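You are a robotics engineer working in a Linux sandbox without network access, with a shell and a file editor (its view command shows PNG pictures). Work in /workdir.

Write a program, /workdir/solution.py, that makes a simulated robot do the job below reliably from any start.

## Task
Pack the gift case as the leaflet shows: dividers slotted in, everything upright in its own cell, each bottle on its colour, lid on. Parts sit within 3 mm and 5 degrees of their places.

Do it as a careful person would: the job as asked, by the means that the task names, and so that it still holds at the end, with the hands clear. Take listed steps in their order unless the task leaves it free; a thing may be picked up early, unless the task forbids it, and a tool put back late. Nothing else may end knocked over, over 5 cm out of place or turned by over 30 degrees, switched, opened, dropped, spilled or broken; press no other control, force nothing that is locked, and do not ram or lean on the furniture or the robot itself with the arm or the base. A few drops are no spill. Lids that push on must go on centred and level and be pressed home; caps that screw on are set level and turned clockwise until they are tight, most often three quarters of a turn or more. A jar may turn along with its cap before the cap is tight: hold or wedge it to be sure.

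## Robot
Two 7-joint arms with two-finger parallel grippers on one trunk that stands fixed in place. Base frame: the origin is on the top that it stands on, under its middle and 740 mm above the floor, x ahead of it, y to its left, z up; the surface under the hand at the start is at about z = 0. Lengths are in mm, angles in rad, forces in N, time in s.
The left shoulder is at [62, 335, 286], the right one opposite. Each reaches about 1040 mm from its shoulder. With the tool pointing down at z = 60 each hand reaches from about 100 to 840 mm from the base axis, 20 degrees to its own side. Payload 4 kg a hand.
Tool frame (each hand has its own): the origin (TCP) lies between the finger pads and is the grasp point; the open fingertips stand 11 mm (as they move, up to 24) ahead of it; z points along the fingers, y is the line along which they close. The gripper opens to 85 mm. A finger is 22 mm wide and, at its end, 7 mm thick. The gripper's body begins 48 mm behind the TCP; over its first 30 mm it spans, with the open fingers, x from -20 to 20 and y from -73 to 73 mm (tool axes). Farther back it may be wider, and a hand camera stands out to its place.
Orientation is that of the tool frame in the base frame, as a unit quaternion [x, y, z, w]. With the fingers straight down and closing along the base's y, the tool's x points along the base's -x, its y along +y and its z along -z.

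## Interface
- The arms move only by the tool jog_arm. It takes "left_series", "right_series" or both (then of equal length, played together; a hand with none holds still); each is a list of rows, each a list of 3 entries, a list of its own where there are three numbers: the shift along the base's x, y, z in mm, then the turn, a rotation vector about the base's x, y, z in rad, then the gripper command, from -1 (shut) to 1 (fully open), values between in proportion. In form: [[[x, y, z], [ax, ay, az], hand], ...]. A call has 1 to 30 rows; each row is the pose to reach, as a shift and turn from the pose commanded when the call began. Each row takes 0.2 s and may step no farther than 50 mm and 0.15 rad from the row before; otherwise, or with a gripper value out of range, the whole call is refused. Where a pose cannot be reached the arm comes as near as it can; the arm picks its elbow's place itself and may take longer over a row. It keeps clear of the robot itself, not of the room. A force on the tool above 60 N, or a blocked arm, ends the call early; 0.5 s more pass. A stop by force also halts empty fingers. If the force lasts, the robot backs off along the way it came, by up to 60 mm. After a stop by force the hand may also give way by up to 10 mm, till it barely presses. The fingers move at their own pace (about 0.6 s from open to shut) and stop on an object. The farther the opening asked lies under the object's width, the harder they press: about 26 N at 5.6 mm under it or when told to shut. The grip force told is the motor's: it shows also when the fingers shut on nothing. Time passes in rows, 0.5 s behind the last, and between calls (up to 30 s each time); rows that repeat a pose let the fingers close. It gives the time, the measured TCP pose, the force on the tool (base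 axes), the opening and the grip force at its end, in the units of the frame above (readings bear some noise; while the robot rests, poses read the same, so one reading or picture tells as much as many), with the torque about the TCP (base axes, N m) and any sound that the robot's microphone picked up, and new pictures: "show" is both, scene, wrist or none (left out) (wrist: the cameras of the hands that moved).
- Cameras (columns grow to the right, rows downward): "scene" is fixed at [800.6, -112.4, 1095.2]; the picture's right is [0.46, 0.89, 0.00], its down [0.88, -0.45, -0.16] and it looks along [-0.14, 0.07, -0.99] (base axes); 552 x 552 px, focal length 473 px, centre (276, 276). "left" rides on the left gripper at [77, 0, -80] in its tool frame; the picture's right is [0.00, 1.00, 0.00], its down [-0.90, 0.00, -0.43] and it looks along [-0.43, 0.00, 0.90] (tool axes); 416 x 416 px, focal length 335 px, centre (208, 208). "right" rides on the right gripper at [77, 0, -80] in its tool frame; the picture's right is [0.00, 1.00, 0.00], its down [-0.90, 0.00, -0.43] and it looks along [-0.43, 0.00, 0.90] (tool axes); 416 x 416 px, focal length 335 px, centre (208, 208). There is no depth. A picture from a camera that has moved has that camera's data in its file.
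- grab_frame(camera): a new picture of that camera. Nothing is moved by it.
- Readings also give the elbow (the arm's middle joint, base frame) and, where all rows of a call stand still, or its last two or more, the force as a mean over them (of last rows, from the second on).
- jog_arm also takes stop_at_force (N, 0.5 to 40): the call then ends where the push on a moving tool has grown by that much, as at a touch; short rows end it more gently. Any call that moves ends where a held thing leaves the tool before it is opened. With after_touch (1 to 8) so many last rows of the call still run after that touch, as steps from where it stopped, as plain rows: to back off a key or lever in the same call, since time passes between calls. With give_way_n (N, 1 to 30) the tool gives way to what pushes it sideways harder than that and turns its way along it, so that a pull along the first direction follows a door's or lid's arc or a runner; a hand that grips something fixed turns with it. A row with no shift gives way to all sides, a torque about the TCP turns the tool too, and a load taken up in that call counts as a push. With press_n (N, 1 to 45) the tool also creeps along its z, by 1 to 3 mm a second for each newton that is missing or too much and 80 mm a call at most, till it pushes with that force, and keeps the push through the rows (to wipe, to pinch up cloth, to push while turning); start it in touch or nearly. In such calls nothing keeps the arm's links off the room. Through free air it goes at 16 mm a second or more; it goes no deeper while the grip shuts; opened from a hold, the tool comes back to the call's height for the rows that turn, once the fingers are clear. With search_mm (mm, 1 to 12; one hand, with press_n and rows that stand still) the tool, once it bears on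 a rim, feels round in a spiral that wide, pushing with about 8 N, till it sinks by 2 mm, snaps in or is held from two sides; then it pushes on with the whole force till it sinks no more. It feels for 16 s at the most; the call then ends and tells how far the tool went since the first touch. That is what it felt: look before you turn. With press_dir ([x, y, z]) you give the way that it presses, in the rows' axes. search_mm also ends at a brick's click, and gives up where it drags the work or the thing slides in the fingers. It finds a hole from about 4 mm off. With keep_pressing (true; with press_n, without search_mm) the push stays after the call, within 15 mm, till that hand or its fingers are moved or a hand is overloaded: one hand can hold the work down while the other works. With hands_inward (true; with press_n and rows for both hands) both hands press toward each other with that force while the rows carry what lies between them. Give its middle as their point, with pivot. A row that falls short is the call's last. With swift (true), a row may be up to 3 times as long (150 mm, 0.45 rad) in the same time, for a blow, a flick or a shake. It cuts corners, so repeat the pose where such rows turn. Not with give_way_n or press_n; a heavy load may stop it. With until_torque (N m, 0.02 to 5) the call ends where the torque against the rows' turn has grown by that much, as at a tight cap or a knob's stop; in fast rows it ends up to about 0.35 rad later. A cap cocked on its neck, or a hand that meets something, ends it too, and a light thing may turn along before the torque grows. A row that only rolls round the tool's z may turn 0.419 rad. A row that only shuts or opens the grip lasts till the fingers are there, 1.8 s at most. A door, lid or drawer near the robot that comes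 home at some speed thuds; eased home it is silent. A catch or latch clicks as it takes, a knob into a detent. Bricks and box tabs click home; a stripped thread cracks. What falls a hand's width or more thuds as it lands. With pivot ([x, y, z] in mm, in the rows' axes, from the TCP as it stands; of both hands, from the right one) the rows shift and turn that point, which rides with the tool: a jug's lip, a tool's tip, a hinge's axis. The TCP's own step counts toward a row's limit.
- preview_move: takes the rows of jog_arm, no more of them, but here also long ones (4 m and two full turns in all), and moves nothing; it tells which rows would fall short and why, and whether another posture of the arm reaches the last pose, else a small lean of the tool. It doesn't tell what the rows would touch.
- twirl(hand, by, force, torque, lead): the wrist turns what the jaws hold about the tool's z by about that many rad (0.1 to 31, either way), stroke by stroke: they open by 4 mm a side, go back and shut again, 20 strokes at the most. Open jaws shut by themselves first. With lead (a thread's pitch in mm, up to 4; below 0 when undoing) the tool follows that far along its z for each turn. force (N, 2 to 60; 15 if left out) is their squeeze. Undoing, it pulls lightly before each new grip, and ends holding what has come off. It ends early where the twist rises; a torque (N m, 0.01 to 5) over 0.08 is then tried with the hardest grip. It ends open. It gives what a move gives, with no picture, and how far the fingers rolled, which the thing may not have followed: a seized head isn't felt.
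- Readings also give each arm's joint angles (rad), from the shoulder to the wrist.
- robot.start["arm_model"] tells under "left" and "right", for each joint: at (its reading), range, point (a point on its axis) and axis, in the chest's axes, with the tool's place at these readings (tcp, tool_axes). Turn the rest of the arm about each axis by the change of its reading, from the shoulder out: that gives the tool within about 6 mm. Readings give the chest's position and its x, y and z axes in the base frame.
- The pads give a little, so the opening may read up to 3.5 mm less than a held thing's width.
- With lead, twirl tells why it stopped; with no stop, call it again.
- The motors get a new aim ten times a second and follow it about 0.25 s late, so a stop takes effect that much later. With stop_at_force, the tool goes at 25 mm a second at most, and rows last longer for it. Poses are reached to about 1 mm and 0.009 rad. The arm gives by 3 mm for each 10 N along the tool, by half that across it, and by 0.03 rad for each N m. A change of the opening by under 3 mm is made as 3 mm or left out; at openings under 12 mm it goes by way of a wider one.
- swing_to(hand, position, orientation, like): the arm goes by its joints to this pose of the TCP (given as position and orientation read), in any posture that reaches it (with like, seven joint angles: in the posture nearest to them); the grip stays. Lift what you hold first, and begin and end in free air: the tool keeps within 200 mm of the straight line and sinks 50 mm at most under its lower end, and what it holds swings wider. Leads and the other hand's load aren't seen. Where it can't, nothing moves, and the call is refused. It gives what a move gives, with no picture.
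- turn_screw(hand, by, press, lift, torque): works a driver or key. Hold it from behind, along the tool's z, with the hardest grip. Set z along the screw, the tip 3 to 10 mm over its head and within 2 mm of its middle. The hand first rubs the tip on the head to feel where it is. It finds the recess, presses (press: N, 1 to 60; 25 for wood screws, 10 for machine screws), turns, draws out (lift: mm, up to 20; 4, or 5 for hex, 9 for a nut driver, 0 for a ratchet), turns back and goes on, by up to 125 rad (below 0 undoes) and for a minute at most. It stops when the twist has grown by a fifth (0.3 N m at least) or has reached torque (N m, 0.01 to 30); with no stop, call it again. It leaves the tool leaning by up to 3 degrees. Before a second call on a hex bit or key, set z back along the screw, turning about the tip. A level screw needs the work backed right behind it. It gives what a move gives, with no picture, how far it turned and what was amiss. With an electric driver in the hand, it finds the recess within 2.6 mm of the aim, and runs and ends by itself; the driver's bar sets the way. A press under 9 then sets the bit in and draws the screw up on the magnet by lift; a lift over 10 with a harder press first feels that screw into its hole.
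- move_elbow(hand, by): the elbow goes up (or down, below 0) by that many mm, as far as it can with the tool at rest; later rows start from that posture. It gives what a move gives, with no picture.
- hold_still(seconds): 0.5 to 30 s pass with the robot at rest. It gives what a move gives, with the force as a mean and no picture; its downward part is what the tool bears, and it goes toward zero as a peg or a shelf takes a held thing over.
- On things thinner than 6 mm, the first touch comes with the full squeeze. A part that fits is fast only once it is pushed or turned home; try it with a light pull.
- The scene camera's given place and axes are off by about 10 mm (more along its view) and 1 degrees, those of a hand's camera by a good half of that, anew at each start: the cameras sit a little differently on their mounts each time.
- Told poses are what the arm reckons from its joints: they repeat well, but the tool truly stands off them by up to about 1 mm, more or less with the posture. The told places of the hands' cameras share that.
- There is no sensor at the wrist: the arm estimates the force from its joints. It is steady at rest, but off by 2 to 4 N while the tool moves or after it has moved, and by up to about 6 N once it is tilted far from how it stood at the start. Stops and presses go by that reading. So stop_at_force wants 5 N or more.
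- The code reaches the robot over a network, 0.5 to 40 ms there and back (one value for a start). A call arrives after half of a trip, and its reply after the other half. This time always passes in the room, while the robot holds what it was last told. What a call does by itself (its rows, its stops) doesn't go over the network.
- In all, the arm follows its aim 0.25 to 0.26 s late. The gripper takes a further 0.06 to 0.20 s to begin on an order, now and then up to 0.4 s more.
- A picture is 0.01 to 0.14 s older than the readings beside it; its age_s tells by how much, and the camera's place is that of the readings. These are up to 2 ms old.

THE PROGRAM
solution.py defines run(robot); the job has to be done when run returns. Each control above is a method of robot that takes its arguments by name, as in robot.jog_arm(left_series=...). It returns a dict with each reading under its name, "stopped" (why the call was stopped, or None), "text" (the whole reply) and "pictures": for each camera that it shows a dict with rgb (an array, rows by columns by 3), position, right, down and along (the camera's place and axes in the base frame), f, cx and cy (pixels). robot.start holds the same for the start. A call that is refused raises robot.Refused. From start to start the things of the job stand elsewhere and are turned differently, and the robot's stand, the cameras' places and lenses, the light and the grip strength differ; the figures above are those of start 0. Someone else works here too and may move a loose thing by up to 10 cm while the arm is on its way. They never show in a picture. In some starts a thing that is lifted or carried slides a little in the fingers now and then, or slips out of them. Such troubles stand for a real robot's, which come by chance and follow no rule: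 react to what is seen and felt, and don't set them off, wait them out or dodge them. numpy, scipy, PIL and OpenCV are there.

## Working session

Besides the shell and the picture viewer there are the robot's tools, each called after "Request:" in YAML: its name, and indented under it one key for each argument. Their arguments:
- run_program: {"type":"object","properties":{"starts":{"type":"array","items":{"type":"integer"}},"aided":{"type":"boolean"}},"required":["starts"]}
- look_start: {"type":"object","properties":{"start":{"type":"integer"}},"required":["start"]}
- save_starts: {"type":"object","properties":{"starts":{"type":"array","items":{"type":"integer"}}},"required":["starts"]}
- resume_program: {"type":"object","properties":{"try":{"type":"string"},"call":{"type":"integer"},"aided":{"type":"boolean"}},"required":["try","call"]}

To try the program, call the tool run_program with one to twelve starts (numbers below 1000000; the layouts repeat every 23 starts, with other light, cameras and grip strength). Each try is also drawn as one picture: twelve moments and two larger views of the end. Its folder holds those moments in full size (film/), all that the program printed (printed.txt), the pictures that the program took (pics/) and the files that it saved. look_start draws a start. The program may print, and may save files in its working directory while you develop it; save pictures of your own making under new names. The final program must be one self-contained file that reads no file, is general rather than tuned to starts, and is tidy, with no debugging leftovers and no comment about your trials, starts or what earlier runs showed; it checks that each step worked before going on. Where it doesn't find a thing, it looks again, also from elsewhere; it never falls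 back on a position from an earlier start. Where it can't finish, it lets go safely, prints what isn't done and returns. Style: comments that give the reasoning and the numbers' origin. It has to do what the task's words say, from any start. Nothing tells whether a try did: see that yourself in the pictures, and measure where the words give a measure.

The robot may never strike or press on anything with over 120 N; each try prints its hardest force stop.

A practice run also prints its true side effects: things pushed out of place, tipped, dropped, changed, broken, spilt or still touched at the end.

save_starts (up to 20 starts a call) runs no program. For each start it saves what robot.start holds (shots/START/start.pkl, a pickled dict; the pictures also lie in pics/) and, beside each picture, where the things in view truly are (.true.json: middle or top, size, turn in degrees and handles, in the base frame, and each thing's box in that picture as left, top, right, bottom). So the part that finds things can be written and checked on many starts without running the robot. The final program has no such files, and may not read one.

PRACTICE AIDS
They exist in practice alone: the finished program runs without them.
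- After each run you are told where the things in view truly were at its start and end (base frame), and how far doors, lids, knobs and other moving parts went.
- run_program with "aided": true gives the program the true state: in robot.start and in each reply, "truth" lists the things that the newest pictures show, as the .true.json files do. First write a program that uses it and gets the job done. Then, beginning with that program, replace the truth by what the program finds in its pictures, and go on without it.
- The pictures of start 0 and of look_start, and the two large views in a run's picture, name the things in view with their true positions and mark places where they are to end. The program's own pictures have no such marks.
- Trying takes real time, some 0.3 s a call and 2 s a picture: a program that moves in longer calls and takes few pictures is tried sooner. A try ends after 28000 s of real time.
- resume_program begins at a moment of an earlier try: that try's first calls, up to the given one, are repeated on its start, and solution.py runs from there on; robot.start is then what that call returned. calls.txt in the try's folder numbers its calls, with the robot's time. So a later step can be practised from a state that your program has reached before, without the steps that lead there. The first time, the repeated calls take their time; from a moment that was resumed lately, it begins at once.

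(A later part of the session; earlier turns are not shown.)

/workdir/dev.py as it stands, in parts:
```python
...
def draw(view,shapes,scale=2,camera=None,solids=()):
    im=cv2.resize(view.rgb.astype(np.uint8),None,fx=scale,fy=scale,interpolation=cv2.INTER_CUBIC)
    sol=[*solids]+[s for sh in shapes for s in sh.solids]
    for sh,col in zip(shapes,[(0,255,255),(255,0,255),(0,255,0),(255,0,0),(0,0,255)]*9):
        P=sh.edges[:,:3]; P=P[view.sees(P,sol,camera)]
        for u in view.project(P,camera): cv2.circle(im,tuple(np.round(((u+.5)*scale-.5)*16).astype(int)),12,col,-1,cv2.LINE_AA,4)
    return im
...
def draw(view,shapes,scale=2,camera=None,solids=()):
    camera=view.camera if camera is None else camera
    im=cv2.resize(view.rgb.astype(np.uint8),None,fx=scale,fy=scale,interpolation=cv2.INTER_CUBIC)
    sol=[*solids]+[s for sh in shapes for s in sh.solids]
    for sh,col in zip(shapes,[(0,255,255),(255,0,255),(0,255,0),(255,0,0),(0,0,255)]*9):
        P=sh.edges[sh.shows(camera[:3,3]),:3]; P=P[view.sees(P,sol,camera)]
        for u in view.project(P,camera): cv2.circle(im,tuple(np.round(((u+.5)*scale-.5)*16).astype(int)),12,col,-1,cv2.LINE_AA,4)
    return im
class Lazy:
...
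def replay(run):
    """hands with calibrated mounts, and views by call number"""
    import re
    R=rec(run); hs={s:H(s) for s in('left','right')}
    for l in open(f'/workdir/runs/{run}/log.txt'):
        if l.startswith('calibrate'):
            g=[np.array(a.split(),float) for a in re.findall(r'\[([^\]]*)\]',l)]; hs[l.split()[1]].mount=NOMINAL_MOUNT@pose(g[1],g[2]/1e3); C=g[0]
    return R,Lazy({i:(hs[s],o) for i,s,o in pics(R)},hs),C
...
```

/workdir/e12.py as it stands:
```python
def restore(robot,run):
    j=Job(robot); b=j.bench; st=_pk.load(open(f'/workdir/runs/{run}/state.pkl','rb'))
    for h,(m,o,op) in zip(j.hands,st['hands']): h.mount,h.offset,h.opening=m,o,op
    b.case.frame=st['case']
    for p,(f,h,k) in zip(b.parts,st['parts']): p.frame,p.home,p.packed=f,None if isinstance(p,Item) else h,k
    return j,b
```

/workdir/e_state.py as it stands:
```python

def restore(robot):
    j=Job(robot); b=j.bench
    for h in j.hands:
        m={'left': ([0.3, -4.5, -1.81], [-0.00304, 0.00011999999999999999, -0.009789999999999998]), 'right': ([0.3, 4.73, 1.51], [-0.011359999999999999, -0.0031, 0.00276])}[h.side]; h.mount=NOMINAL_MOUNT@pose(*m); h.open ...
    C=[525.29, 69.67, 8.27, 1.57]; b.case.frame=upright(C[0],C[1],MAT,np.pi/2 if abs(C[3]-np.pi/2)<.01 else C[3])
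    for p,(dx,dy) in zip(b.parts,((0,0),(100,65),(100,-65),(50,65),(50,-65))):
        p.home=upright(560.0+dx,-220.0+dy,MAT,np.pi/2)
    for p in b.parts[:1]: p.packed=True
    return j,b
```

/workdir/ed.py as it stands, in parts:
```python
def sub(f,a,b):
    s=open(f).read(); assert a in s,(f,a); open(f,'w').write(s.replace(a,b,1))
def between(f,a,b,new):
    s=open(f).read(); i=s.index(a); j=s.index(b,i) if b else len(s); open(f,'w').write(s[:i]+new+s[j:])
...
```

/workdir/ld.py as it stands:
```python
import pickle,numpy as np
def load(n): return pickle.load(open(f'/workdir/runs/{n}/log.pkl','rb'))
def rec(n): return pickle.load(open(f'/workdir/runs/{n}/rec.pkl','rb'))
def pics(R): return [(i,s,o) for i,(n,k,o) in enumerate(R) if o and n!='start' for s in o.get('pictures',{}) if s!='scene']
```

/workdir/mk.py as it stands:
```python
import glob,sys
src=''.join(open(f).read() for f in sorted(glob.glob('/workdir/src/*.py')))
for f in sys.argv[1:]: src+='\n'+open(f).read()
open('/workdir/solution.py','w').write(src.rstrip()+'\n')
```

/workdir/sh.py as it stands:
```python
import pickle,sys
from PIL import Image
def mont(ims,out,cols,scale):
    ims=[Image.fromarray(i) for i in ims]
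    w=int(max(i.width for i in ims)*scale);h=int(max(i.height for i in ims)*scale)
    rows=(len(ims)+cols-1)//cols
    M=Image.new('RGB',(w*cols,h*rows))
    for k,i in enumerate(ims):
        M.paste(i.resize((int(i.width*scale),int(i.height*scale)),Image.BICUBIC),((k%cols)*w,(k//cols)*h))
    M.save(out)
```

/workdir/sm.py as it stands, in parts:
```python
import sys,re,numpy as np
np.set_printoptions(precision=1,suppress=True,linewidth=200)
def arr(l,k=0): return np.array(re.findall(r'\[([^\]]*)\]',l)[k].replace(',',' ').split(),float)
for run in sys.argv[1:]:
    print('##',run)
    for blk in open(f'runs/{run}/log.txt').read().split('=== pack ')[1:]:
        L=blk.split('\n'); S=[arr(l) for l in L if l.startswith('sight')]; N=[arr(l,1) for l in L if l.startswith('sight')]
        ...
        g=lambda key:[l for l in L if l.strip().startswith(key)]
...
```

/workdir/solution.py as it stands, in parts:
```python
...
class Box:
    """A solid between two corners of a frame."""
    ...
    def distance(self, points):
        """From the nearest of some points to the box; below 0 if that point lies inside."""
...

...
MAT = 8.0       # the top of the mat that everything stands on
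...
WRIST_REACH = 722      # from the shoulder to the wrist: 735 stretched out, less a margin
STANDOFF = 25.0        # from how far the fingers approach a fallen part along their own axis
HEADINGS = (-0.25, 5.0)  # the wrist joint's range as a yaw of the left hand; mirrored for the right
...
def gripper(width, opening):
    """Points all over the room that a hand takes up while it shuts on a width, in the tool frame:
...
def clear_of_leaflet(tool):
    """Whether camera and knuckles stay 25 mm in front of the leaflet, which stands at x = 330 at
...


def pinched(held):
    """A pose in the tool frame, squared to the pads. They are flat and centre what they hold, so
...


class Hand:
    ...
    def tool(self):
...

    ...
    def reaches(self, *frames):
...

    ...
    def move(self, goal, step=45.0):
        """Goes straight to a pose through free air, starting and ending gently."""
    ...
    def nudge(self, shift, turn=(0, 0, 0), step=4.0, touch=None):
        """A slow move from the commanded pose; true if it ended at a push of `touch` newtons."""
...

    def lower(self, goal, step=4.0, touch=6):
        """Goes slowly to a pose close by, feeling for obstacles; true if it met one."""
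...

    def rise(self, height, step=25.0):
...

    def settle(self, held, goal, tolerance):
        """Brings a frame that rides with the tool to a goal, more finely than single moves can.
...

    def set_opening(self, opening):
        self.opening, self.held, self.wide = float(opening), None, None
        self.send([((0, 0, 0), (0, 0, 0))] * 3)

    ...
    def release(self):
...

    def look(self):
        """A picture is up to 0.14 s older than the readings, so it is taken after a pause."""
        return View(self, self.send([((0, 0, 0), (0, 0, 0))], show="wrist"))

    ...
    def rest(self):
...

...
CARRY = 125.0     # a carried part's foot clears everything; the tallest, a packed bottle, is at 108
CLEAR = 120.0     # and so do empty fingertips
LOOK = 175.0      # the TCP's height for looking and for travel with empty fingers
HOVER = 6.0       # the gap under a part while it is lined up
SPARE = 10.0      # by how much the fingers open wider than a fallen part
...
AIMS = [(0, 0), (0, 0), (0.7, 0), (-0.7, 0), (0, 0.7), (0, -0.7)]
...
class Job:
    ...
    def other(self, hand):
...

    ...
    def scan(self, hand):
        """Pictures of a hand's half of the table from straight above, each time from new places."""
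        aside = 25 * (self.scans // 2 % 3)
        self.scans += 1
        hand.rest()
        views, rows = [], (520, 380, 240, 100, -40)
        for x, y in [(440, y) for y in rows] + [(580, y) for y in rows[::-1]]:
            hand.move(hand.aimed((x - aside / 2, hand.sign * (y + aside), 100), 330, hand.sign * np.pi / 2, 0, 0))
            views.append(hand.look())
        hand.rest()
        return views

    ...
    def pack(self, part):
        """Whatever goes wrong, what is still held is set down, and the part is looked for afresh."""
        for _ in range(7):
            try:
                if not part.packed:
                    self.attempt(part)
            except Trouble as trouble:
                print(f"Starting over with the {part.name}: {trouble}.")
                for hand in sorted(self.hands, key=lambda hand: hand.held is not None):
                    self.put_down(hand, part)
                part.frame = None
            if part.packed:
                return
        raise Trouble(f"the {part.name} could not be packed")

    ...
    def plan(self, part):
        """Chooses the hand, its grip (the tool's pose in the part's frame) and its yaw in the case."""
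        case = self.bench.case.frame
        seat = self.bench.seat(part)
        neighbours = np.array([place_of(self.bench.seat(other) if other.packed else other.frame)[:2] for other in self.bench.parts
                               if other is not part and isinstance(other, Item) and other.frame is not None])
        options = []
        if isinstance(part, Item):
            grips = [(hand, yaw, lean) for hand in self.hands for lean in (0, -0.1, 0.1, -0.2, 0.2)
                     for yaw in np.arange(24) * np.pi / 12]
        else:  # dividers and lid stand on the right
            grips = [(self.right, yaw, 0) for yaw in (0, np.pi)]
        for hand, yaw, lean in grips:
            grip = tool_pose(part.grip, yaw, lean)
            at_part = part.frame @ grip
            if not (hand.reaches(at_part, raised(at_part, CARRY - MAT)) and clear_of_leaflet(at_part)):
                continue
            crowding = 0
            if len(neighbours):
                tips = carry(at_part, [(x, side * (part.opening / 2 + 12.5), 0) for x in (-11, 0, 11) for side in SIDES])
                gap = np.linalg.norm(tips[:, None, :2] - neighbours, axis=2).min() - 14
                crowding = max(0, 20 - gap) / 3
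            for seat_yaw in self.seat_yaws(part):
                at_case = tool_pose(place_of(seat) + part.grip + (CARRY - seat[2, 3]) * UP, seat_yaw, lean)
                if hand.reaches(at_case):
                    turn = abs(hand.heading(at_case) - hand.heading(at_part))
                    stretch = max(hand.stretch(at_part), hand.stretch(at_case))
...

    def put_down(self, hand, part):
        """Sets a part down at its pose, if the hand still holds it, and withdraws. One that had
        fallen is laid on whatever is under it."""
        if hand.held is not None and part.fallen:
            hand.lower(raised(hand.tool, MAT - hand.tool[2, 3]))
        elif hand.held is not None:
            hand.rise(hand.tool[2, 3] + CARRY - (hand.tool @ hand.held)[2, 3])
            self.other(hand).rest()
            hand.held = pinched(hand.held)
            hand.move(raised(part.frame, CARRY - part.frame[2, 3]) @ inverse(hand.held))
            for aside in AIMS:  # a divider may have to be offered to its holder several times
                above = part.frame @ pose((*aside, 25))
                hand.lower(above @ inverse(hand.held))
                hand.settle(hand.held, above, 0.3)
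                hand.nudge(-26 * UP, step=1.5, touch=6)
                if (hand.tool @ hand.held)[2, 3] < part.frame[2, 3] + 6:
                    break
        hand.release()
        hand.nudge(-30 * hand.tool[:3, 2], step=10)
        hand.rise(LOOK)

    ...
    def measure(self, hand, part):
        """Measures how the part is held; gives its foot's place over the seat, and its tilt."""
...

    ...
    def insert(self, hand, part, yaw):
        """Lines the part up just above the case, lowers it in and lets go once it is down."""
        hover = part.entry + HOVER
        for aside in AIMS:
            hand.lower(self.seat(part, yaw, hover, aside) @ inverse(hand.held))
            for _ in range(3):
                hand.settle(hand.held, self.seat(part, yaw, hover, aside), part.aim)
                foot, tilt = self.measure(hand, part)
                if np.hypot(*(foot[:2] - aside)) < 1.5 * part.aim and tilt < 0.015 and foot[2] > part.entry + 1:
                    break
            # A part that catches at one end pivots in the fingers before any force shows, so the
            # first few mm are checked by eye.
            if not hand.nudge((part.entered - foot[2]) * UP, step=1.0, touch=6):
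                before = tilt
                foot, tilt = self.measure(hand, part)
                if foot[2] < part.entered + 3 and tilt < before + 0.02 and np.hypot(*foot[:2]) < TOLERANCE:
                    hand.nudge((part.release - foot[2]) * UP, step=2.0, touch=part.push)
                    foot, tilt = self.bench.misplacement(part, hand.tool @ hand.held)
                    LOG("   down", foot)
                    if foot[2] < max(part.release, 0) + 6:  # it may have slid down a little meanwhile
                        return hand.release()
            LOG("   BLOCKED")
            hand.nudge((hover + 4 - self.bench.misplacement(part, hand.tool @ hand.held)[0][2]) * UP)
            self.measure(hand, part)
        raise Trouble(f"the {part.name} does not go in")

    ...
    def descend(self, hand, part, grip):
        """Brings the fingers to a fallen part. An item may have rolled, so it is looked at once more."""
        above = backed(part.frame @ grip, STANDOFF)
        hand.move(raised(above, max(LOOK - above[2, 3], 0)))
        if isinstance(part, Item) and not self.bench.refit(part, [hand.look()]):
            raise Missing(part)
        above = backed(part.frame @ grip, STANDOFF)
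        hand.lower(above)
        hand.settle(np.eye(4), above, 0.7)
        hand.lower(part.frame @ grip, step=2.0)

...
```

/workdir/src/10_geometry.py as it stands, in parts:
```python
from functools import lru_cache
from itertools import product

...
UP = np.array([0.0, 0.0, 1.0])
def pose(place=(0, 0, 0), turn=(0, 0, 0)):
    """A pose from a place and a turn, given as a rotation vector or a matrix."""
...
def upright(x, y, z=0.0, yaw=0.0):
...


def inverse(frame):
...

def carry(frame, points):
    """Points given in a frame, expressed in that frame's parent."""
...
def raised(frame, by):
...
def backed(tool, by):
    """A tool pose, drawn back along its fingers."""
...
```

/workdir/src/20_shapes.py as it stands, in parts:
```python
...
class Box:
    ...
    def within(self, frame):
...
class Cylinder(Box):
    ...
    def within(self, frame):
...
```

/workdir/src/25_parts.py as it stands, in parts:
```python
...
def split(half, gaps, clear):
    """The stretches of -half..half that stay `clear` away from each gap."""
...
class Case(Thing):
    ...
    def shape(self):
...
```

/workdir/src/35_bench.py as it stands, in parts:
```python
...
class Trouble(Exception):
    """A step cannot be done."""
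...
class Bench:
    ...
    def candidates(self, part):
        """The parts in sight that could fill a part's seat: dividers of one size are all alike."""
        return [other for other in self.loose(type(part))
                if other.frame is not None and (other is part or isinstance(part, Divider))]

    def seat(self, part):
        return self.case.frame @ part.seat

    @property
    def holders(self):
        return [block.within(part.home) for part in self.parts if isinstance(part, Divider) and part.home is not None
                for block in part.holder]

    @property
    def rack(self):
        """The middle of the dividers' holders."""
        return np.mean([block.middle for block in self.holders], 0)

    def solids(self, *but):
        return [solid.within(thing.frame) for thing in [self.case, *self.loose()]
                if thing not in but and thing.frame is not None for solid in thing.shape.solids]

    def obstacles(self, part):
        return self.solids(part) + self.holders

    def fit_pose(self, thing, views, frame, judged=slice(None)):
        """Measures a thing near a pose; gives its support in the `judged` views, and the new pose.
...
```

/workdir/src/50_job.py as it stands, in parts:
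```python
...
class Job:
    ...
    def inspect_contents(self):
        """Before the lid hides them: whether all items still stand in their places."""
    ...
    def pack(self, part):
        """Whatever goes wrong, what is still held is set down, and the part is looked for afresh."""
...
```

```bash
cd /workdir; cat > /tmp/ed1.py <<'E'
import sys; sys.path.insert(0,'/workdir')
from ed import *
G='/workdir/src/10_geometry.py'
sub(G,"from functools import lru_cache\n","from contextlib import suppress\nfrom functools import lru_cache\n")
sub(B,'''    def solids(self, *but):''','''    @property
    def shelf(self):
        """The side table beyond the mat's left end, 820 mm from the holders, with what stands on it."""
        return Box((-600, 812, 0), (200, 1200, 240), upright(*self.rack[:2]))

    def solids(self, *but):''')
sub(B,"return self.solids(part) + self.holders","return [*self.solids(part), *self.holders, self.shelf]")
sub(Hd,'''    def set_opening(self, opening):''','''    def approach(self, held, goal, tolerance):
        """Lowers a frame that rides with the tool to a goal that should be free, and settles it there."""
        if self.lower(goal @ inverse(held)):
            raise Trouble(f"the {self.side} hand met something")
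        self.settle(held, goal, tolerance)

    def set_opening(self, opening):''')
sub(Hd,'''    def look(self):''','''    def let_go(self):
        """Sets what it still holds on whatever is under it, and withdraws."""
        if self.held is not None:
            with suppress(Trouble):
                self.lower(raised(self.tool, MAT - self.tool[2, 3]))
        self.release()
        self.nudge(-30 * self.tool[:3, 2], step=10)
        self.rise(LOOK)

    def look(self):''')
sub(Hd,"STANDOFF = 25.0 ","LOOK = 175.0           # the TCP's height for looking and for travel with empty fingers\nSTANDOFF = 25.0 ")
sub(J,"LOOK = 175.0      # the TCP's height for looking and for travel with empty fingers\n","")
sub(J,'''                    self.put_down(hand, part)
                part.frame = None''','''                    with suppress(Trouble):
                        self.put_down(hand, part)
                part.frame = None''')
between(J,"    def put_down(","    def seat(",'''    def put_down(self, hand, part):
        """Stands a part at its pose, if the hand still holds it upright, and withdraws."""
        try:
            if hand.held is None or part.fallen:
                return
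            hand.rise(hand.tool[2, 3] + CARRY - (hand.tool @ hand.held)[2, 3])
            self.other(hand).rest()
            hand.held = pinched(hand.held)
            hand.move(raised(part.frame, CARRY - part.frame[2, 3]) @ inverse(hand.held))
            for aside in AIMS:  # a divider may have to be offered to its holder several times
                hand.approach(hand.held, part.frame @ pose((*aside, 25)), 0.3)
                hand.nudge(-26 * UP, step=1.5, touch=6)
                if (hand.tool @ hand.held)[2, 3] < part.frame[2, 3] + 6:
                    break
            hand.release()
        finally:
            hand.let_go()

''')
sub(J,'''            hand.lower(self.seat(part, yaw, hover, aside) @ inverse(hand.held))
            for _ in range(3):''','''            if hand.lower(self.seat(part, yaw, hover, aside) @ inverse(hand.held)):
                hand.nudge(2 * HOVER * UP)  # it hangs lower than it did
                self.measure(hand, part)
                continue
            for _ in range(3):''')
sub(J,'''        above = backed(part.frame @ grip, STANDOFF)
        hand.lower(above)
        hand.settle(np.eye(4), above, 0.7)
''','''        hand.approach(np.eye(4), backed(part.frame @ grip, STANDOFF), 0.7)
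''')
sub(J,'''            if not (hand.reaches(at_part, raised(at_part, CARRY - MAT)) and clear_of_leaflet(at_part)):
                continue
''','''            if not (hand.reaches(at_part, raised(at_part, CARRY - MAT)) and clear_of_leaflet(at_part)
                    and shelf.distance(carry(at_part, gripper(part.width, part.opening))) > 0):
                continue
''')
sub(J,"        case = self.bench.case.frame\n        seat = self.bench.seat(part)\n","        case, seat, shelf = self.bench.case.frame, self.bench.seat(part), self.bench.shelf\n")
sub(J,'''        try:
            hand.rest()
        except Trouble as trouble:
            print(f"Not withdrawn''','''        try:
            if hand.held is not None:
                hand.let_go()
            hand.rest()
        except Trouble as trouble:
            print(f"Not withdrawn''')
E
python /tmp/ed1.py && python mk.py devwrap.py && python -c "import ast;ast.parse(open('solution.py').read())"; cat st.py; cat e12.py; cat e8.py; sed -n 680,692p runs/030_start148/calls.txt | cut -c1-200; sed -n 298,308p src/35_bench.py >/dev/null; grep -n "def fit_pose" -A16 src/35_bench.py
```

```text
"""st.py RUN NPACKED X Y [extra code] -> e_state.py: restores the program's state for a resume"""
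import sys,re,numpy as np
run,n,X,Y=sys.argv[1],int(sys.argv[2]),float(sys.argv[3]),float(sys.argv[4])
M={}
for l in open(f'runs/{run}/log.txt'):
    if l.startswith('calibrate'):
        g=[np.array(a.split(),float) for a in re.findall(r'\[([^\]]*)\]',l)]; M[l.split()[1]]=(g[1].tolist(),(g[2]/1e3).tolist()); C=g[0].tolist()
open('e_state.py','w').write(f'''
def restore(robot):
    j=Job(robot); b=j.bench
    for h in j.hands:
        m={M}[h.side]; h.mount=NOMINAL_MOUNT@pose(*m); h.opening=min(85.0,float(h.reading('width')))
    C={C}; b.case.frame=upright(C[0],C[1],MAT,np.pi/2 if abs(C[3]-np.pi/2)<.01 else C[3])
    for p,(dx,dy) in zip(b.parts,((0,0),(100,65),(100,-65),(50,65),(50,-65))):
        p.home=upright({X}+dx,{Y}+dy,MAT,np.pi/2)
    for p in b.parts[:{n}]: p.packed=True
    return j,b
''')

def restore(robot,run):
    j=Job(robot); b=j.bench; st=_pk.load(open(f'/workdir/runs/{run}/state.pkl','rb'))
    for h,(m,o,op) in zip(j.hands,st['hands']): h.mount,h.offset,h.opening=m,o,op
    b.case.frame=st['case']
    for p,(f,h,k) in zip(b.parts,st['parts']): p.frame,p.home,p.packed=f,None if isinstance(p,Item) else h,k
    return j,b

def run(robot):
    j=Job(robot); b=j.bench; rng=np.random.default_rng()
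    for hand in j.hands: hand.unwind(); hand.set_opening(85)
    j.calibrate()
    take=j.take; dropped=set()
    def take2(hand,part,grip):
        take(hand,part,grip)
        if isinstance(part,Divider) and part.name not in dropped:
            dropped.add(part.name); s=rng.choice((-1,1))
            a=(s*rng.uniform(1,3),rng.uniform(-1,1),-rng.uniform(20,55)); t=(0,-s*rng.uniform(.03,.2),0)
            LOG('DROP',part.name,a,t)
            hand.nudge(a,t,step=10); hand.set_opening(14)
            r=robot.grab_frame(camera='scene')
            raise Trouble('dropped for the test')
    j.take=take2
    try:
        for p in b.parts[:5]: j.pack(p)
        if b.lid.ground<MAT: j.pack(b.lid)
    except Trouble as t: print('FAILED',t)
    for h in j.hands: h.rest()
    print([p.name for p in b.parts if p.packed])
680 1531.1 s jog_arm
681 1532.6 s jog_arm
682 1536.7 s jog_arm
683 1541.2 s jog_arm
684 1541.9 s jog_arm
685 1542.9 s jog_arm
686 1543.8 s jog_arm
687 1544.5 s jog_arm
688 1546.7 s jog_arm
689 1548.2 s jog_arm
690 1550.6 s jog_arm
691 1551.9 s jog_arm
692 1553.4 s jog_arm
81:    def fit_pose(self, thing, views, frame, judged=slice(None)):
82-        """Measures a thing near a pose; gives its support in the `judged` views, and the new pose.
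83-        The wider search is a second choice, since it can take one edge for another."""
84-        doubt = ((4, 4, 4, 0.15, 0.08, 0.04) if thing.fallen else
85-                 (4, 4, 0.5, 1e-4, 1e-4, 1e-4 if isinstance(thing, Item) else 0.03))
86-        shape, solids, fits = thing.fallen_shape if thing.fallen else thing.shape, self.solids(thing), []
87-        for reaches in ((4, 3, 2, 1.5), (14, 10, 7, 5, 3, 2, 1.5)):
88-            fits.append(Fit(lambda x: [(view, view.camera, shape, frame @ pose(x[:3], x[3:])) for view in views],
89-                            np.zeros(6), doubt, reaches, solids))
90-            if fits[-1].support(judged) > 0.7:
91-                break
92-        fit = max(fits, key=lambda fit: fit.support(judged))
93-        x = fit.x if thing.fallen else fit.x * (1, 1, 0, 0, 0, 1)
94-        LOG("refit", thing.name, len(fits), place_of(frame @ pose(x[:3])), fit.x, round(fit.support(judged), 2), fit.in_sight[-2:], fit.in_sight.sum())
95-        return fit.support(judged), frame @ pose(x[:3], x[3:])
96-
97-    def refit(self, thing, views, frame=None, judged=slice(None), proof=None):
```

```bash
cd /workdir; python st.py 030_start148 13 560 -370; cat > e14.py <<'E'

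def run(robot):
    j,b=restore(robot)
    j.right.set_opening(40); j.right.rise(LOOK)
    *contents,lid=b.parts
    try:
        for part in contents: j.pack(part)
        print('inspect',j.inspect_contents())
        j.pack(lid)
    except Trouble as t: print('FAILED',t)
    for h in j.hands: h.rest()
    print([p.name for p in b.parts if not p.packed])
E
python mk.py e_state.py e14.py devwrap.py
```

```text
(no output)
```

Request:
resume_program:
  try: "030_start148"
  call: 690

```text
start 148: the program ran to its end; ended at 2010 s after 217 calls; force stops 0; side effects: none; picture: runs/035_start148/film.png
truly, at the start (base frame, mm): long divider middle [560.0, -370.0, 36.0], turned 90.0 degrees; short divider middle [660.0, -435.0, 36.0], turned 90.0 degrees; short divider middle [660.0, -305.0, 36.0], turned 90.0 degrees; short divider middle [610.0, -435.0, 36.0], turned 90.0 degrees; short divider middle [610.0, -305.0, 36.0], turned 90.0 degrees; cherry gift bottle middle [545.0, 170.0, 55.0], turned 100.0 degrees; ginger gift bottle middle [624.0, -88.0, 55.0], turned 109.0 degrees; lemon gift bottle middle [395.0, 192.0, 55.0], turned -116.0 degrees; mint gift bottle middle [606.0, 344.0, 55.0], turned -144.0 degrees; vanilla gift bottle middle [618.0, 234.0, 55.0], turned 107.0 degrees; cinnamon gift bottle middle [569.0, 79.0, 55.0], turned 20.0 degrees; elderberry gift bottle middle [661.0, 166.0, 55.0], turned 174.0 degrees; lavender gift bottle middle [657.0, 86.0, 55.0], turned 12.0 degrees; recipe tube middle [480.0, 311.0, 53.0], turned 47.0 degrees; bar measure middle [682.0, 242.0, 51.0], turned 39.0 degrees; gift case lid middle [450.0, -370.0, 56.0], turned 90.0 degrees
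truly, at the end (base frame, mm): gift case lid middle [526.0, -80.0, 84.0], turned -90.0 degrees; cheesecloth middle [270.0, -509.0, 28.0], its own corners [[286.0, -491.0, 9.0], [327.0, -401.0, 5.0], [294.0, -574.0, 30.0], [230.0, -657.0, 1.0]], 21% lying open
inspect False
Starting over with the lid: the lid is not where it was last seen.
['measure', 'recipe tube', 'green bottle', 'yellow bottle', 'orange bottle', 'blue bottle', 'purple bottle', 'brown bottle', 'cream bottle']
```

```bash
cd /workdir; grep -v "^  #\|settle\|cand" runs/035_start148/log.txt | cut -c1-190 | head -120
```

```text
refit brown bottle 2 [ 548.81 -123.26   14.  ] [ 0.89 -0.89  0.26 -0.    0.   -0.  ] 0.39 [0 0] 919
refit case 1 [525.62 -79.38   8.  ] [-0.23 -0.2  -0.07  0.   -0.    0.  ] 0.72 [106   0] 3945
refit lid 1 [ 450.71 -369.48    8.  ] [ 0.52 -0.71 -0.87  0.    0.    0.  ] 0.84 [253 297] 1677
tops [0.71 0.24]
costs [0.21] margin 9
refit cream bottle 1 [617.96 233.13   8.  ] [-0.04 -0.87  0.65  0.    0.    0.  ] 0.78 [0 0] 1006
refit brown bottle 1 [545.11  78.15  28.64] [-1.14 -0.45 -0.29 -0.   -0.01 -0.  ] 0.77 [90 86] 716
refit brown bottle 2 [545.09  78.24  28.79] [-1.29  4.18 -0.09  0.09 -0.   -0.  ] 0.79 [90 86] 718
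refit brown bottle 2 [545.08  78.19  28.71] [-1.21 -5.2   0.02 -0.11 -0.01 -0.  ] 0.79 [90 86] 716
refit brown bottle 2 [545.1   78.19  28.76] [-1.26 -2.22 -0.3  -0.11 -0.   -0.  ] 0.77 [90 86] 716
refit brown bottle 2 [545.1   78.22  28.75] [-1.25  1.22 -0.4   0.09 -0.   -0.  ] 0.79 [90 86] 716
refit brown bottle 2 [707.49 -37.64  27.84] [-0.34  0.47  0.34 -0.    0.01 -0.  ] 0.5 [81 94] 359
refit brown bottle 2 [709.28 -39.86  23.66] [ 3.84  3.66  3.02  0.09  0.04 -0.  ] 0.48 [81 94] 358
refit brown bottle 2 [707.61 -30.98  28.25] [-0.75  2.96  2.01  0.09  0.04 -0.  ] 0.48 [82 94] 359
refit brown bottle 2 [707.53 -34.13  27.92] [-0.42  2.55  1.13  0.1   0.   -0.  ] 0.49 [79 94] 351
refit brown bottle 2 [707.71 -34.04  27.43] [ 0.07  1.12  0.72  0.   -0.01 -0.  ] 0.49 [80 94] 352
refit brown bottle 2 [287.09 484.47  29.11] [-1.61  2.85 -2.81  0.05 -0.    0.  ] 0.49 [63] 63
refit brown bottle 2 [315.28 577.81  26.86] [0.64 1.01 0.4  0.02 0.01 0.  ] 0.67 [58] 58
refit brown bottle 2 [302.93 485.46  27.43] [ 0.07  1.12  0.17  0.03  0.01 -0.  ] 0.6 [62] 62
refit brown bottle 2 [314.06 569.78  26.93] [0.57 0.55 0.55 0.02 0.01 0.  ] 0.61 [64] 64
refit brown bottle 1 [310.08 579.02  29.38] [-1.88 -1.35 -0.1  -0.02  0.01 -0.  ] 0.7 [61] 61
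costs [0.47] margin 9
=== pack brown bottle
grip 1.5004739683514432 2 left 0.4 [-14.26   0.    18.  ] [545.1   78.22  28.75]
refit brown bottle 1 [544.45  77.19  25.1 ] [ 3.75 -0.52  0.72 -0.   -0.02  0.  ] 0.74 [84] 84
refit brown bottle 1 [534.55 103.26   8.  ] [ 1.74 -0.45 -0.01  0.   -0.    0.  ] 0.95 [153] 153
refit brown bottle 1 [534.66 103.14   8.  ] [ 0.12  0.11 -0.17 -0.   -0.   -0.  ] 0.82 [153 180] 333
sight 1 sup [0.93 0.86] [409 134] dcase [-0.05 -0.16  0.11] -1.0 dpart [-0.35  0.2  -0.4 ] [ 2. -3.  0.]
   foot [  0.1   -0.31 109.6 ] tilt 5 held [  0.11   0.17 101.  ]
sight 1 sup [0.91 0.92] [383 135] dcase [-0.47  0.    0.69] 0.3 dpart [-0.07  0.1   0.4 ] [ 2.  0. -0.]
   foot [ 0.06  0.12 61.8 ] tilt 5 held [  0.36   0.44 101.3 ]
sight 1 sup [0.92 0.93] [359 122] dcase [ 0.32 -0.11  0.8 ] 1.0 dpart [-0.24  0.24  1.18] [ 3.  6. -0.]
   foot [ 0.94  0.38 38.58] tilt 6 held [  1.2    0.43 101.12]
   down [ 0.76  0.46 -0.22]
refit brown bottle 1 [ 548.42 -123.8    14.  ] [ 0.8  -0.39  0.04 -0.   -0.    0.  ] 0.85 [107] 107
   seated [ 0.8  -0.39  0.  ] tilt 0
=== pack cream bottle
refit cream bottle 1 [618.07 233.05   8.  ] [ 0.11 -0.08  0.53 -0.   -0.   -0.  ] 0.91 [151] 151
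refit cream bottle 1 [617.97 232.9    8.  ] [-0.1  -0.14  0.41 -0.   -0.   -0.  ] 0.89 [151 155] 306
sight 1 sup [0.96 0.88] [ 75 110] dcase [-0.48 -1.25  0.12] -5.3 dpart [-1.2  -0.08  0.61] [-4. -1. -0.]
   foot [  0.67  -2.83 112.39] tilt 6 held [-8.79 -0.39 98.63]
sight 101 sup [0.96 0.84] [ 53 110] dcase [-0.35 -0.25  0.19] 3.2 dpart [-0.73 -0.14  1.24] [-4.  5.  0.]
   foot [-0.45 -0.59 62.14] tilt 8 held [-8.05 -0.25 98.25]
sight 111 sup [0.83 0.91] [48 95] dcase [-0.23 -0.01 -0.01] 0.1 dpart [-1.72  0.03  2.44] [ -1. -28.  -0.]
   foot [-0.53 -0.09 40.12] tilt 23 held [-8.72 -0.11 96.2 ]
   down [ 0.04 -0.61  3.41]
refit cream bottle 1 [ 547.36 -170.64   14.  ] [ 0.5  -0.45  0.7  -0.   -0.   -0.  ] 0.84 [131] 131
   seated [ 0.5  -0.45  0.  ] tilt 0
refit case 1 [525.32 -82.27   8.  ] [-1.11 -0.96 -0.01  0.   -0.    0.  ] 0.75 [376 400] 1545
refit measure 2 [547.83 -79.33  14.  ] [ 2.91 -0.02 -0.07  0.   -0.   -0.  ] 0.92 [144 137] 537
   seated [ 2.91 -0.02  0.  ] tilt 0
refit recipe tube 2 [502.46 -79.48  14.  ] [ 2.82  0.35 -0.52  0.    0.   -0.  ] 0.73 [112 153] 564
   seated [2.82 0.35 0.  ] tilt 0
refit green bottle 2 [502.78  10.66  14.  ] [ 2.95 -0.07 -0.69 -0.   -0.    0.  ] 0.81 [99 74] 464
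   seated [ 2.95 -0.07  0.  ] tilt 0
refit yellow bottle 2 [502.65 -34.4   14.  ] [ 2.89  0.11 -0.67  0.    0.    0.  ] 0.81 [79 66] 433
   seated [2.89 0.11 0.  ] tilt 0
refit orange bottle 2 [ 501.88 -124.36   14.  ] [ 2.94  0.98 -0.94 -0.    0.   -0.  ] 0.87 [ 39 142] 380
   seated [2.94 0.98 0.  ] tilt 0
refit red bottle 1 [ 502.32 -170.18   14.  ] [ 2.11  0.59 -1.12 -0.    0.    0.  ] 0.81 [ 95 188] 508
   seated [2.11 0.59 0.  ] tilt 0
refit blue bottle 2 [548.66  11.65  14.  ] [ 3.89 -0.95 -0.82  0.   -0.    0.  ] 0.9 [119 112] 492
   seated [ 3.89 -0.95  0.  ] tilt 0
refit purple bottle 2 [547.8  -33.74  14.  ] [ 3.51 -0.04 -0.77 -0.   -0.    0.  ] 0.73 [151 122] 486
   seated [ 3.51 -0.04  0.  ] tilt 0
refit brown bottle 2 [ 548.96 -124.05   14.  ] [ 3.19 -1.09 -0.89 -0.    0.   -0.  ] 0.88 [109 160] 411
   seated [ 3.19 -1.09  0.  ] tilt 0
refit cream bottle 2 [ 547.57 -168.82   14.  ] [ 3.42  0.35 -0.78  0.    0.   -0.  ] 0.9 [114 154] 410
   seated [3.42 0.35 0.  ] tilt 0
=== pack lid
refit lid 1 [ 451.02 -369.92    8.  ] [-0.44 -0.31 -0.38 -0.    0.    0.  ] 1.0 [171] 171
refit lid 2 [ 451.03 -369.88    8.  ] [ 0.04 -0.01 -0.44 -0.   -0.    0.  ] 0.08 [171 103] 274
refit lid 2 [527.5  -80.72  36.  ] [ 1.54 -2.18  0.15 -0.    0.   -0.  ] 0.31 [80  0] 2445
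refit case 1 [525.59 -81.6    8.  ] [ 0.67 -0.27 -0.67  0.   -0.   -0.  ] 0.75 [47  0] 3384
refit measure 1 [548.25 -79.15  14.  ] [ 0.18 -0.42 -0.07 -0.    0.    0.  ] 0.72 [0 0] 1057
refit recipe tube 2 [502.35 -80.08  14.  ] [-0.61  0.12  0.35 -0.   -0.    0.  ] 0.61 [0 0] 1020
refit green bottle 1 [502.77  10.36  14.  ] [-0.3   0.02  1.17  0.   -0.   -0.  ] 0.76 [0 0] 961
refit yellow bottle 1 [502.59 -34.92  14.  ] [-0.53  0.06  1.26 -0.   -0.    0.  ] 0.75 [0 0] 768
refit orange bottle 2 [ 502.44 -125.03   14.  ] [-0.67 -0.56  0.29 -0.    0.    0.  ] 0.69 [0 0] 765
refit blue bottle 2 [549.26  11.53  14.  ] [-0.11 -0.59 -0.47 -0.   -0.   -0.  ] 0.6 [0 0] 1050
refit purple bottle 1 [547.49 -34.53  14.  ] [-0.8   0.31  0.43 -0.   -0.   -0.  ] 0.71 [0 0] 952
refit brown bottle 2 [ 549.57 -123.85   14.  ] [ 0.2  -0.62 -0.57  0.   -0.   -0.  ] 0.62 [0 0] 816
refit cream bottle 1 [ 547.92 -168.67   14.  ] [ 0.15 -0.35 -0.56  0.    0.   -0.  ] 0.75 [34  0] 812
refit lid 1 [ 496.07 -393.96    8.  ] [ 0.04 -0.07 -0.89 -0.    0.   -0.  ] 0.93 [324 297] 2020
=== pack lid
refit lid 1 [ 495.77 -393.78    8.  ] [ 0.17  0.31 -0.41  0.    0.    0.  ] 0.95 [170] 170
refit lid 1 [ 495.75 -394.4     8.  ] [-0.62  0.01 -1.51 -0.   -0.   -0.  ] 1.0 [171 103] 274
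sight 1 sup [0.   1.   0.95 0.99] [  0  64 130 374] dcase [ 0.59  1.89 -0.15] 0.4 dpart [-1.61 -0.05 -1.41] [-0.  3.  1.]
   foot [-3.62  0.6  87.64] tilt 4 held [  2.13  -0.08 105.06]
sight 1 sup [0.   1.   0.97 0.99] [  0  64  63 356] dcase [ 0.26 -0.65 -0.01] -0.9 dpart [-0.82 -0.17  0.25] [0. 1. 2.]
   foot [-0.33  0.5  28.4 ] tilt 5 held [  2.89  -0.14 105.2 ]
sight 1 sup [0.   1.   0.94 0.99] [  0  64  63 346] dcase [-0.48 -0.22 -0.03] -0.0 dpart [ 0.03  0.05 -0.19] [-0. -0.  1.]
   foot [-0.76  0.2  15.54] tilt 5 held [  2.84  -0.07 105.26]
   down [-0.16 -0.4  -1.56]
sight 1 sup [0.   1.   0.97 0.99] [  0 105  61 354] dcase [-0.18  1.64 -0.01] 1.3 dpart [ 1.33 -0.21 -1.28] [ 1. -3.  1.]
   seated [-0.08 -0.32 -1.27] tilt 3
```

View /workdir/runs/035_start148/film.png

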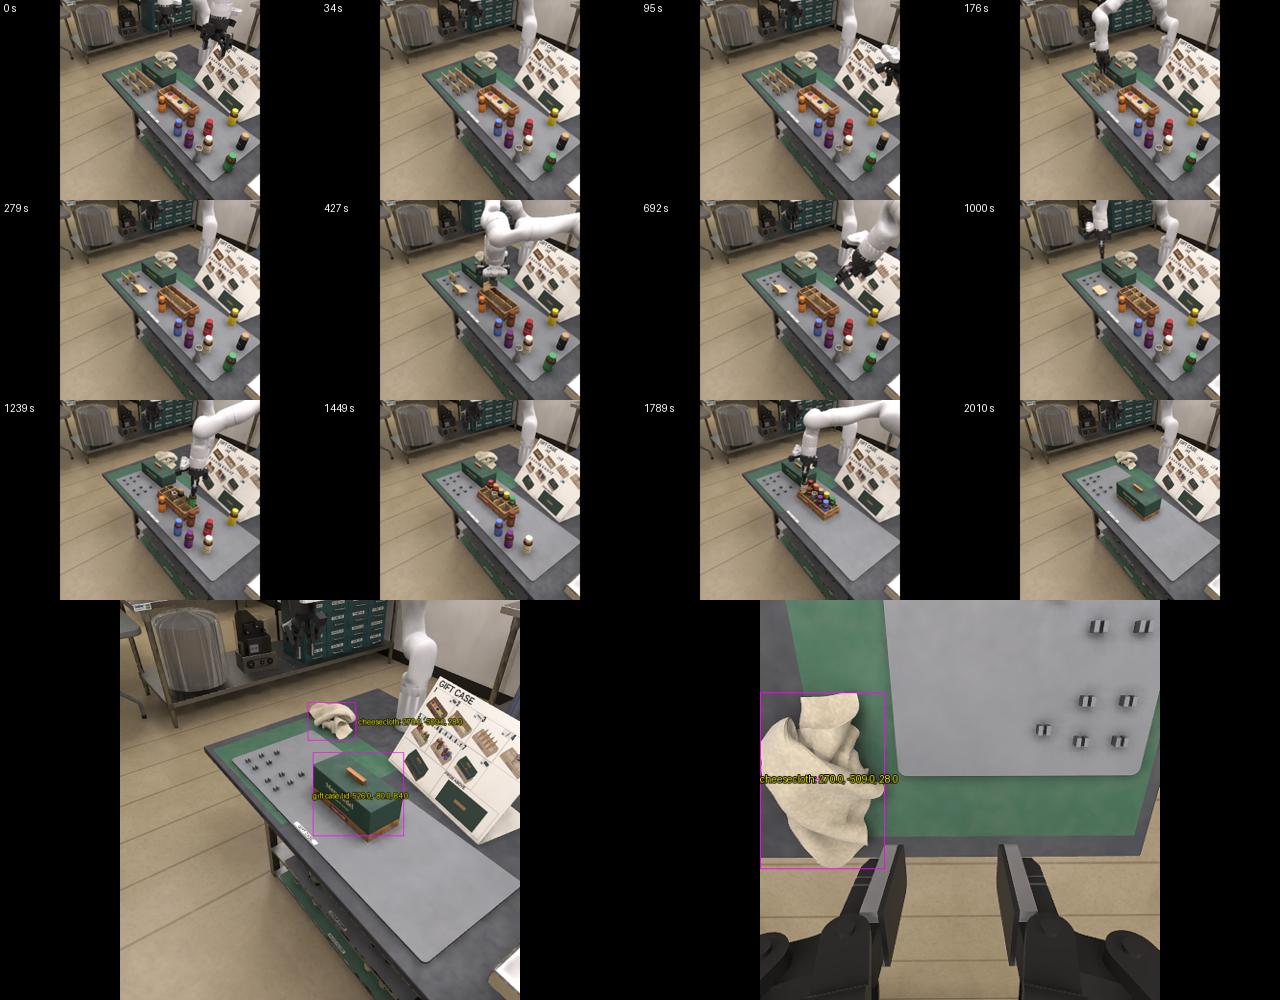

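```bash
cd /workdir; python sm.py 030_start132 030_start133 030_start137 030_start149 | grep -E "##|blue|purple|brown|cream|red" | cut -c1-170; cat > t55.py <<'E'
from dev import *
import re
R,Vw,C=replay('030_start148'); hs=Vw.hands
R2=rec('035_start148'); V2=Lazy({i:(hs[s],o) for i,s,o in pics(R2)},hs)
L=open('runs/035_start148/log.txt').read().split('\n')
k=[i for i,l in enumerate(L) if l.startswith('refit case')][1]
ids=[int(l.split()[0][1:]) for l in L[:k] if 'show' in l][-4:]
print(ids); views=[V2[i] for i in ids]
b=Bench()
for p in b.parts[:15]: p.packed=True
for y in (-83,-82,-81,-80,-79,-78,-77):
    b.case.frame=upright(525.3,y,MAT,np.pi/2); b.fit_pose(b.case,views,b.case.frame)
ids2=[int(l.split()[0][1:]) for l in L[:k] if 'show' in l][-8:-4]
b.case.frame=upright(525.3,-79.5,MAT,np.pi/2)
mont([draw(V2[i],[b.case.shape.within(b.case.frame)]) for i in ids2[:2]+ids[:2]],'v/a.png',2,0.8)
E
python t55.py
```

```text
## 030_start132
red bottle      rf 0.93 n 3 sup 0.95 0.89 edges 354 103  held [ 1.2 -0.  99.9] down 1.2 seat [-0.2  0.3  0. ] 0
blue bottle     rf 0.9 n 3 sup 0.96 0.93 edges 310 122  held [ 1.3 -0.2 99.9] down 0.2 seat [-0.3  0.3  0. ] 0
purple bottle   rf 0.83 n 3 sup 0.96 0.93 edges 373 122  held [ 0.9  0.1 99.8] down 1.0 seat [ 0.4 -0.4  0. ] 0
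brown bottle    rf 0.76 n 3 sup 0.9 0.9 edges 370 107  held [ -7.9  -0.5 100.3] down 0.8 seat [ 0.2 -1.2  0. ] 0
cream bottle    rf 0.71 n 3 sup 0.9 0.87 edges 49 108  held [-10.6   0.3  98.8] down 0.9 seat [0.4 0.3 0. ] 0 [-0. -0.  0.] 0 [0.5 0.7 0. ] 0 [-0.3  0.2  0. ] 0 [0.8 0.4 
## 030_start133
red bottle      rf 0.91 n 3 sup 0.93 0.9 edges 383 118  held [ 1.1  0.4 99.9] down 1.1 seat [0.  0.8 0. ] 0
blue bottle     rf 0.92 n 3 sup 0.92 0.92 edges 356 123  held [ 0.6 -0.  99.8] down 0.6 seat [ 0.1 -0.1  0. ] 0
purple bottle   rf 0.86 n 3 sup 0.92 0.94 edges 431 122  held [ 1.4  0.1 99.8] down 0.7 seat [ 0.3 -0.4  0. ] 0
brown bottle    rf 0.87 n 3 sup 0.91 0.92 edges 344 119  held [ 0.6  0.3 99.7] down 0.7 seat [0.2 0.3 0. ] 0
cream bottle    rf 0.68 n 3 sup 0.94 0.86 edges 203 122  held [ 0.4 -0.6 99.7] down 1.0 seat [-1.1  0.2  0. ] 0 [-1.   0.1  0. ] 0 [1.4 1.3 0. ] 0 [0.6 0.6 0. ] 0 [ 0.8 -
## 030_start137
red bottle      rf 0.9 n 3 sup 0.9 0.84 edges 369 122  held [ 1.2 -0.3 99.7] down 1.4 seat [-0.3  0.3  0. ] 0
blue bottle     rf 0.77 n 3 sup 0.88 0.87 edges 356 104  held [  1.1  -0.1 100.3] down -0.1 seat [-0.4  0.2  0. ] 0
purple bottle   rf 0.7 n 3 sup 0.89 0.86 edges 427 120  held [ 2.2  0.2 99.5] down 1.5 seat [-0.5  0.6  0. ] 0
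brown bottle    rf 0.88 n 3 sup 0.77 0.88 edges 322 126  held [  0.   -0.1 100. ] down 0.2 seat [-0.5 -0.4  0. ] 0
cream bottle    rf 0.64 n 3 sup 0.89 0.86 edges 192 128  held [ 2.1 -0.5 99. ] down 1.2 seat [-0.6  1.5  0. ] 0 [-0.2  0.2  0. ] 0 [0.1 0.7 0. ] 0 [0.3 0.2 0. ] 0 [-0.2  
## 030_start149
red bottle      rf 0.95 n 3 sup 0.94 0.92 edges 360 103  held [  0.2   0.5 100. ] down 0.3 seat [-0.5 -0.4  0. ] 0
blue bottle     rf 0.84 n 3 sup 0.94 0.95 edges 337 103  held [ 1.6 -0.3 99.9] down 0.6 seat [-0.6  1.   0. ] 0
purple bottle   rf 0.88 n 3 sup 0.95 0.94 edges 404 103  held [  1.2  -0.3 100.3] down 0.6 seat [0.7 0.  0. ] 0
brown bottle    rf 0.82 n 3 sup 0.8 0.83 edges 357 103  held [  0.3  -0.2 100.7] down 0.2 seat [0.3 0.2 0. ] 0
cream bottle    rf 0.66 n 3 sup 0.93 0.83 edges 236 108  held [ 1.2 -0.6 99.5] down 1.0 seat [-0.1  0.8  0. ] 0 [-0.3 -0.   0. ] 0 [ 0.9 -0.8  0. ] 0 [0.8 0.6 0. ] 0 [0.1
[122, 124, 126, 128]
refit case 1 [525.31 -82.57   8.  ] [ 0.43 -0.01 -0.19  0.   -0.    0.  ] 0.73 [376 399] 1545
refit case 1 [525.31 -82.56   8.  ] [-0.56 -0.01 -0.18  0.   -0.    0.  ] 0.73 [376 399] 1545
refit case 1 [525.3  -79.43   8.  ] [ 1.57 -0.   -0.14  0.   -0.    0.  ] 0.92 [374 396] 1549
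refit case 1 [525.31 -79.42   8.  ] [ 0.58 -0.01 -0.12  0.   -0.    0.  ] 0.93 [374 396] 1549
refit case 1 [525.31 -79.42   8.  ] [-0.42 -0.01 -0.12  0.   -0.    0.  ] 0.93 [374 396] 1549
refit case 1 [525.31 -79.41   8.  ] [-1.41 -0.01 -0.12  0.   -0.    0.  ] 0.93 [374 396] 1549
refit case 1 [525.31 -76.36   8.  ] [ 0.64 -0.01 -0.13  0.   -0.    0.  ] 0.73 [371 392] 1536
```

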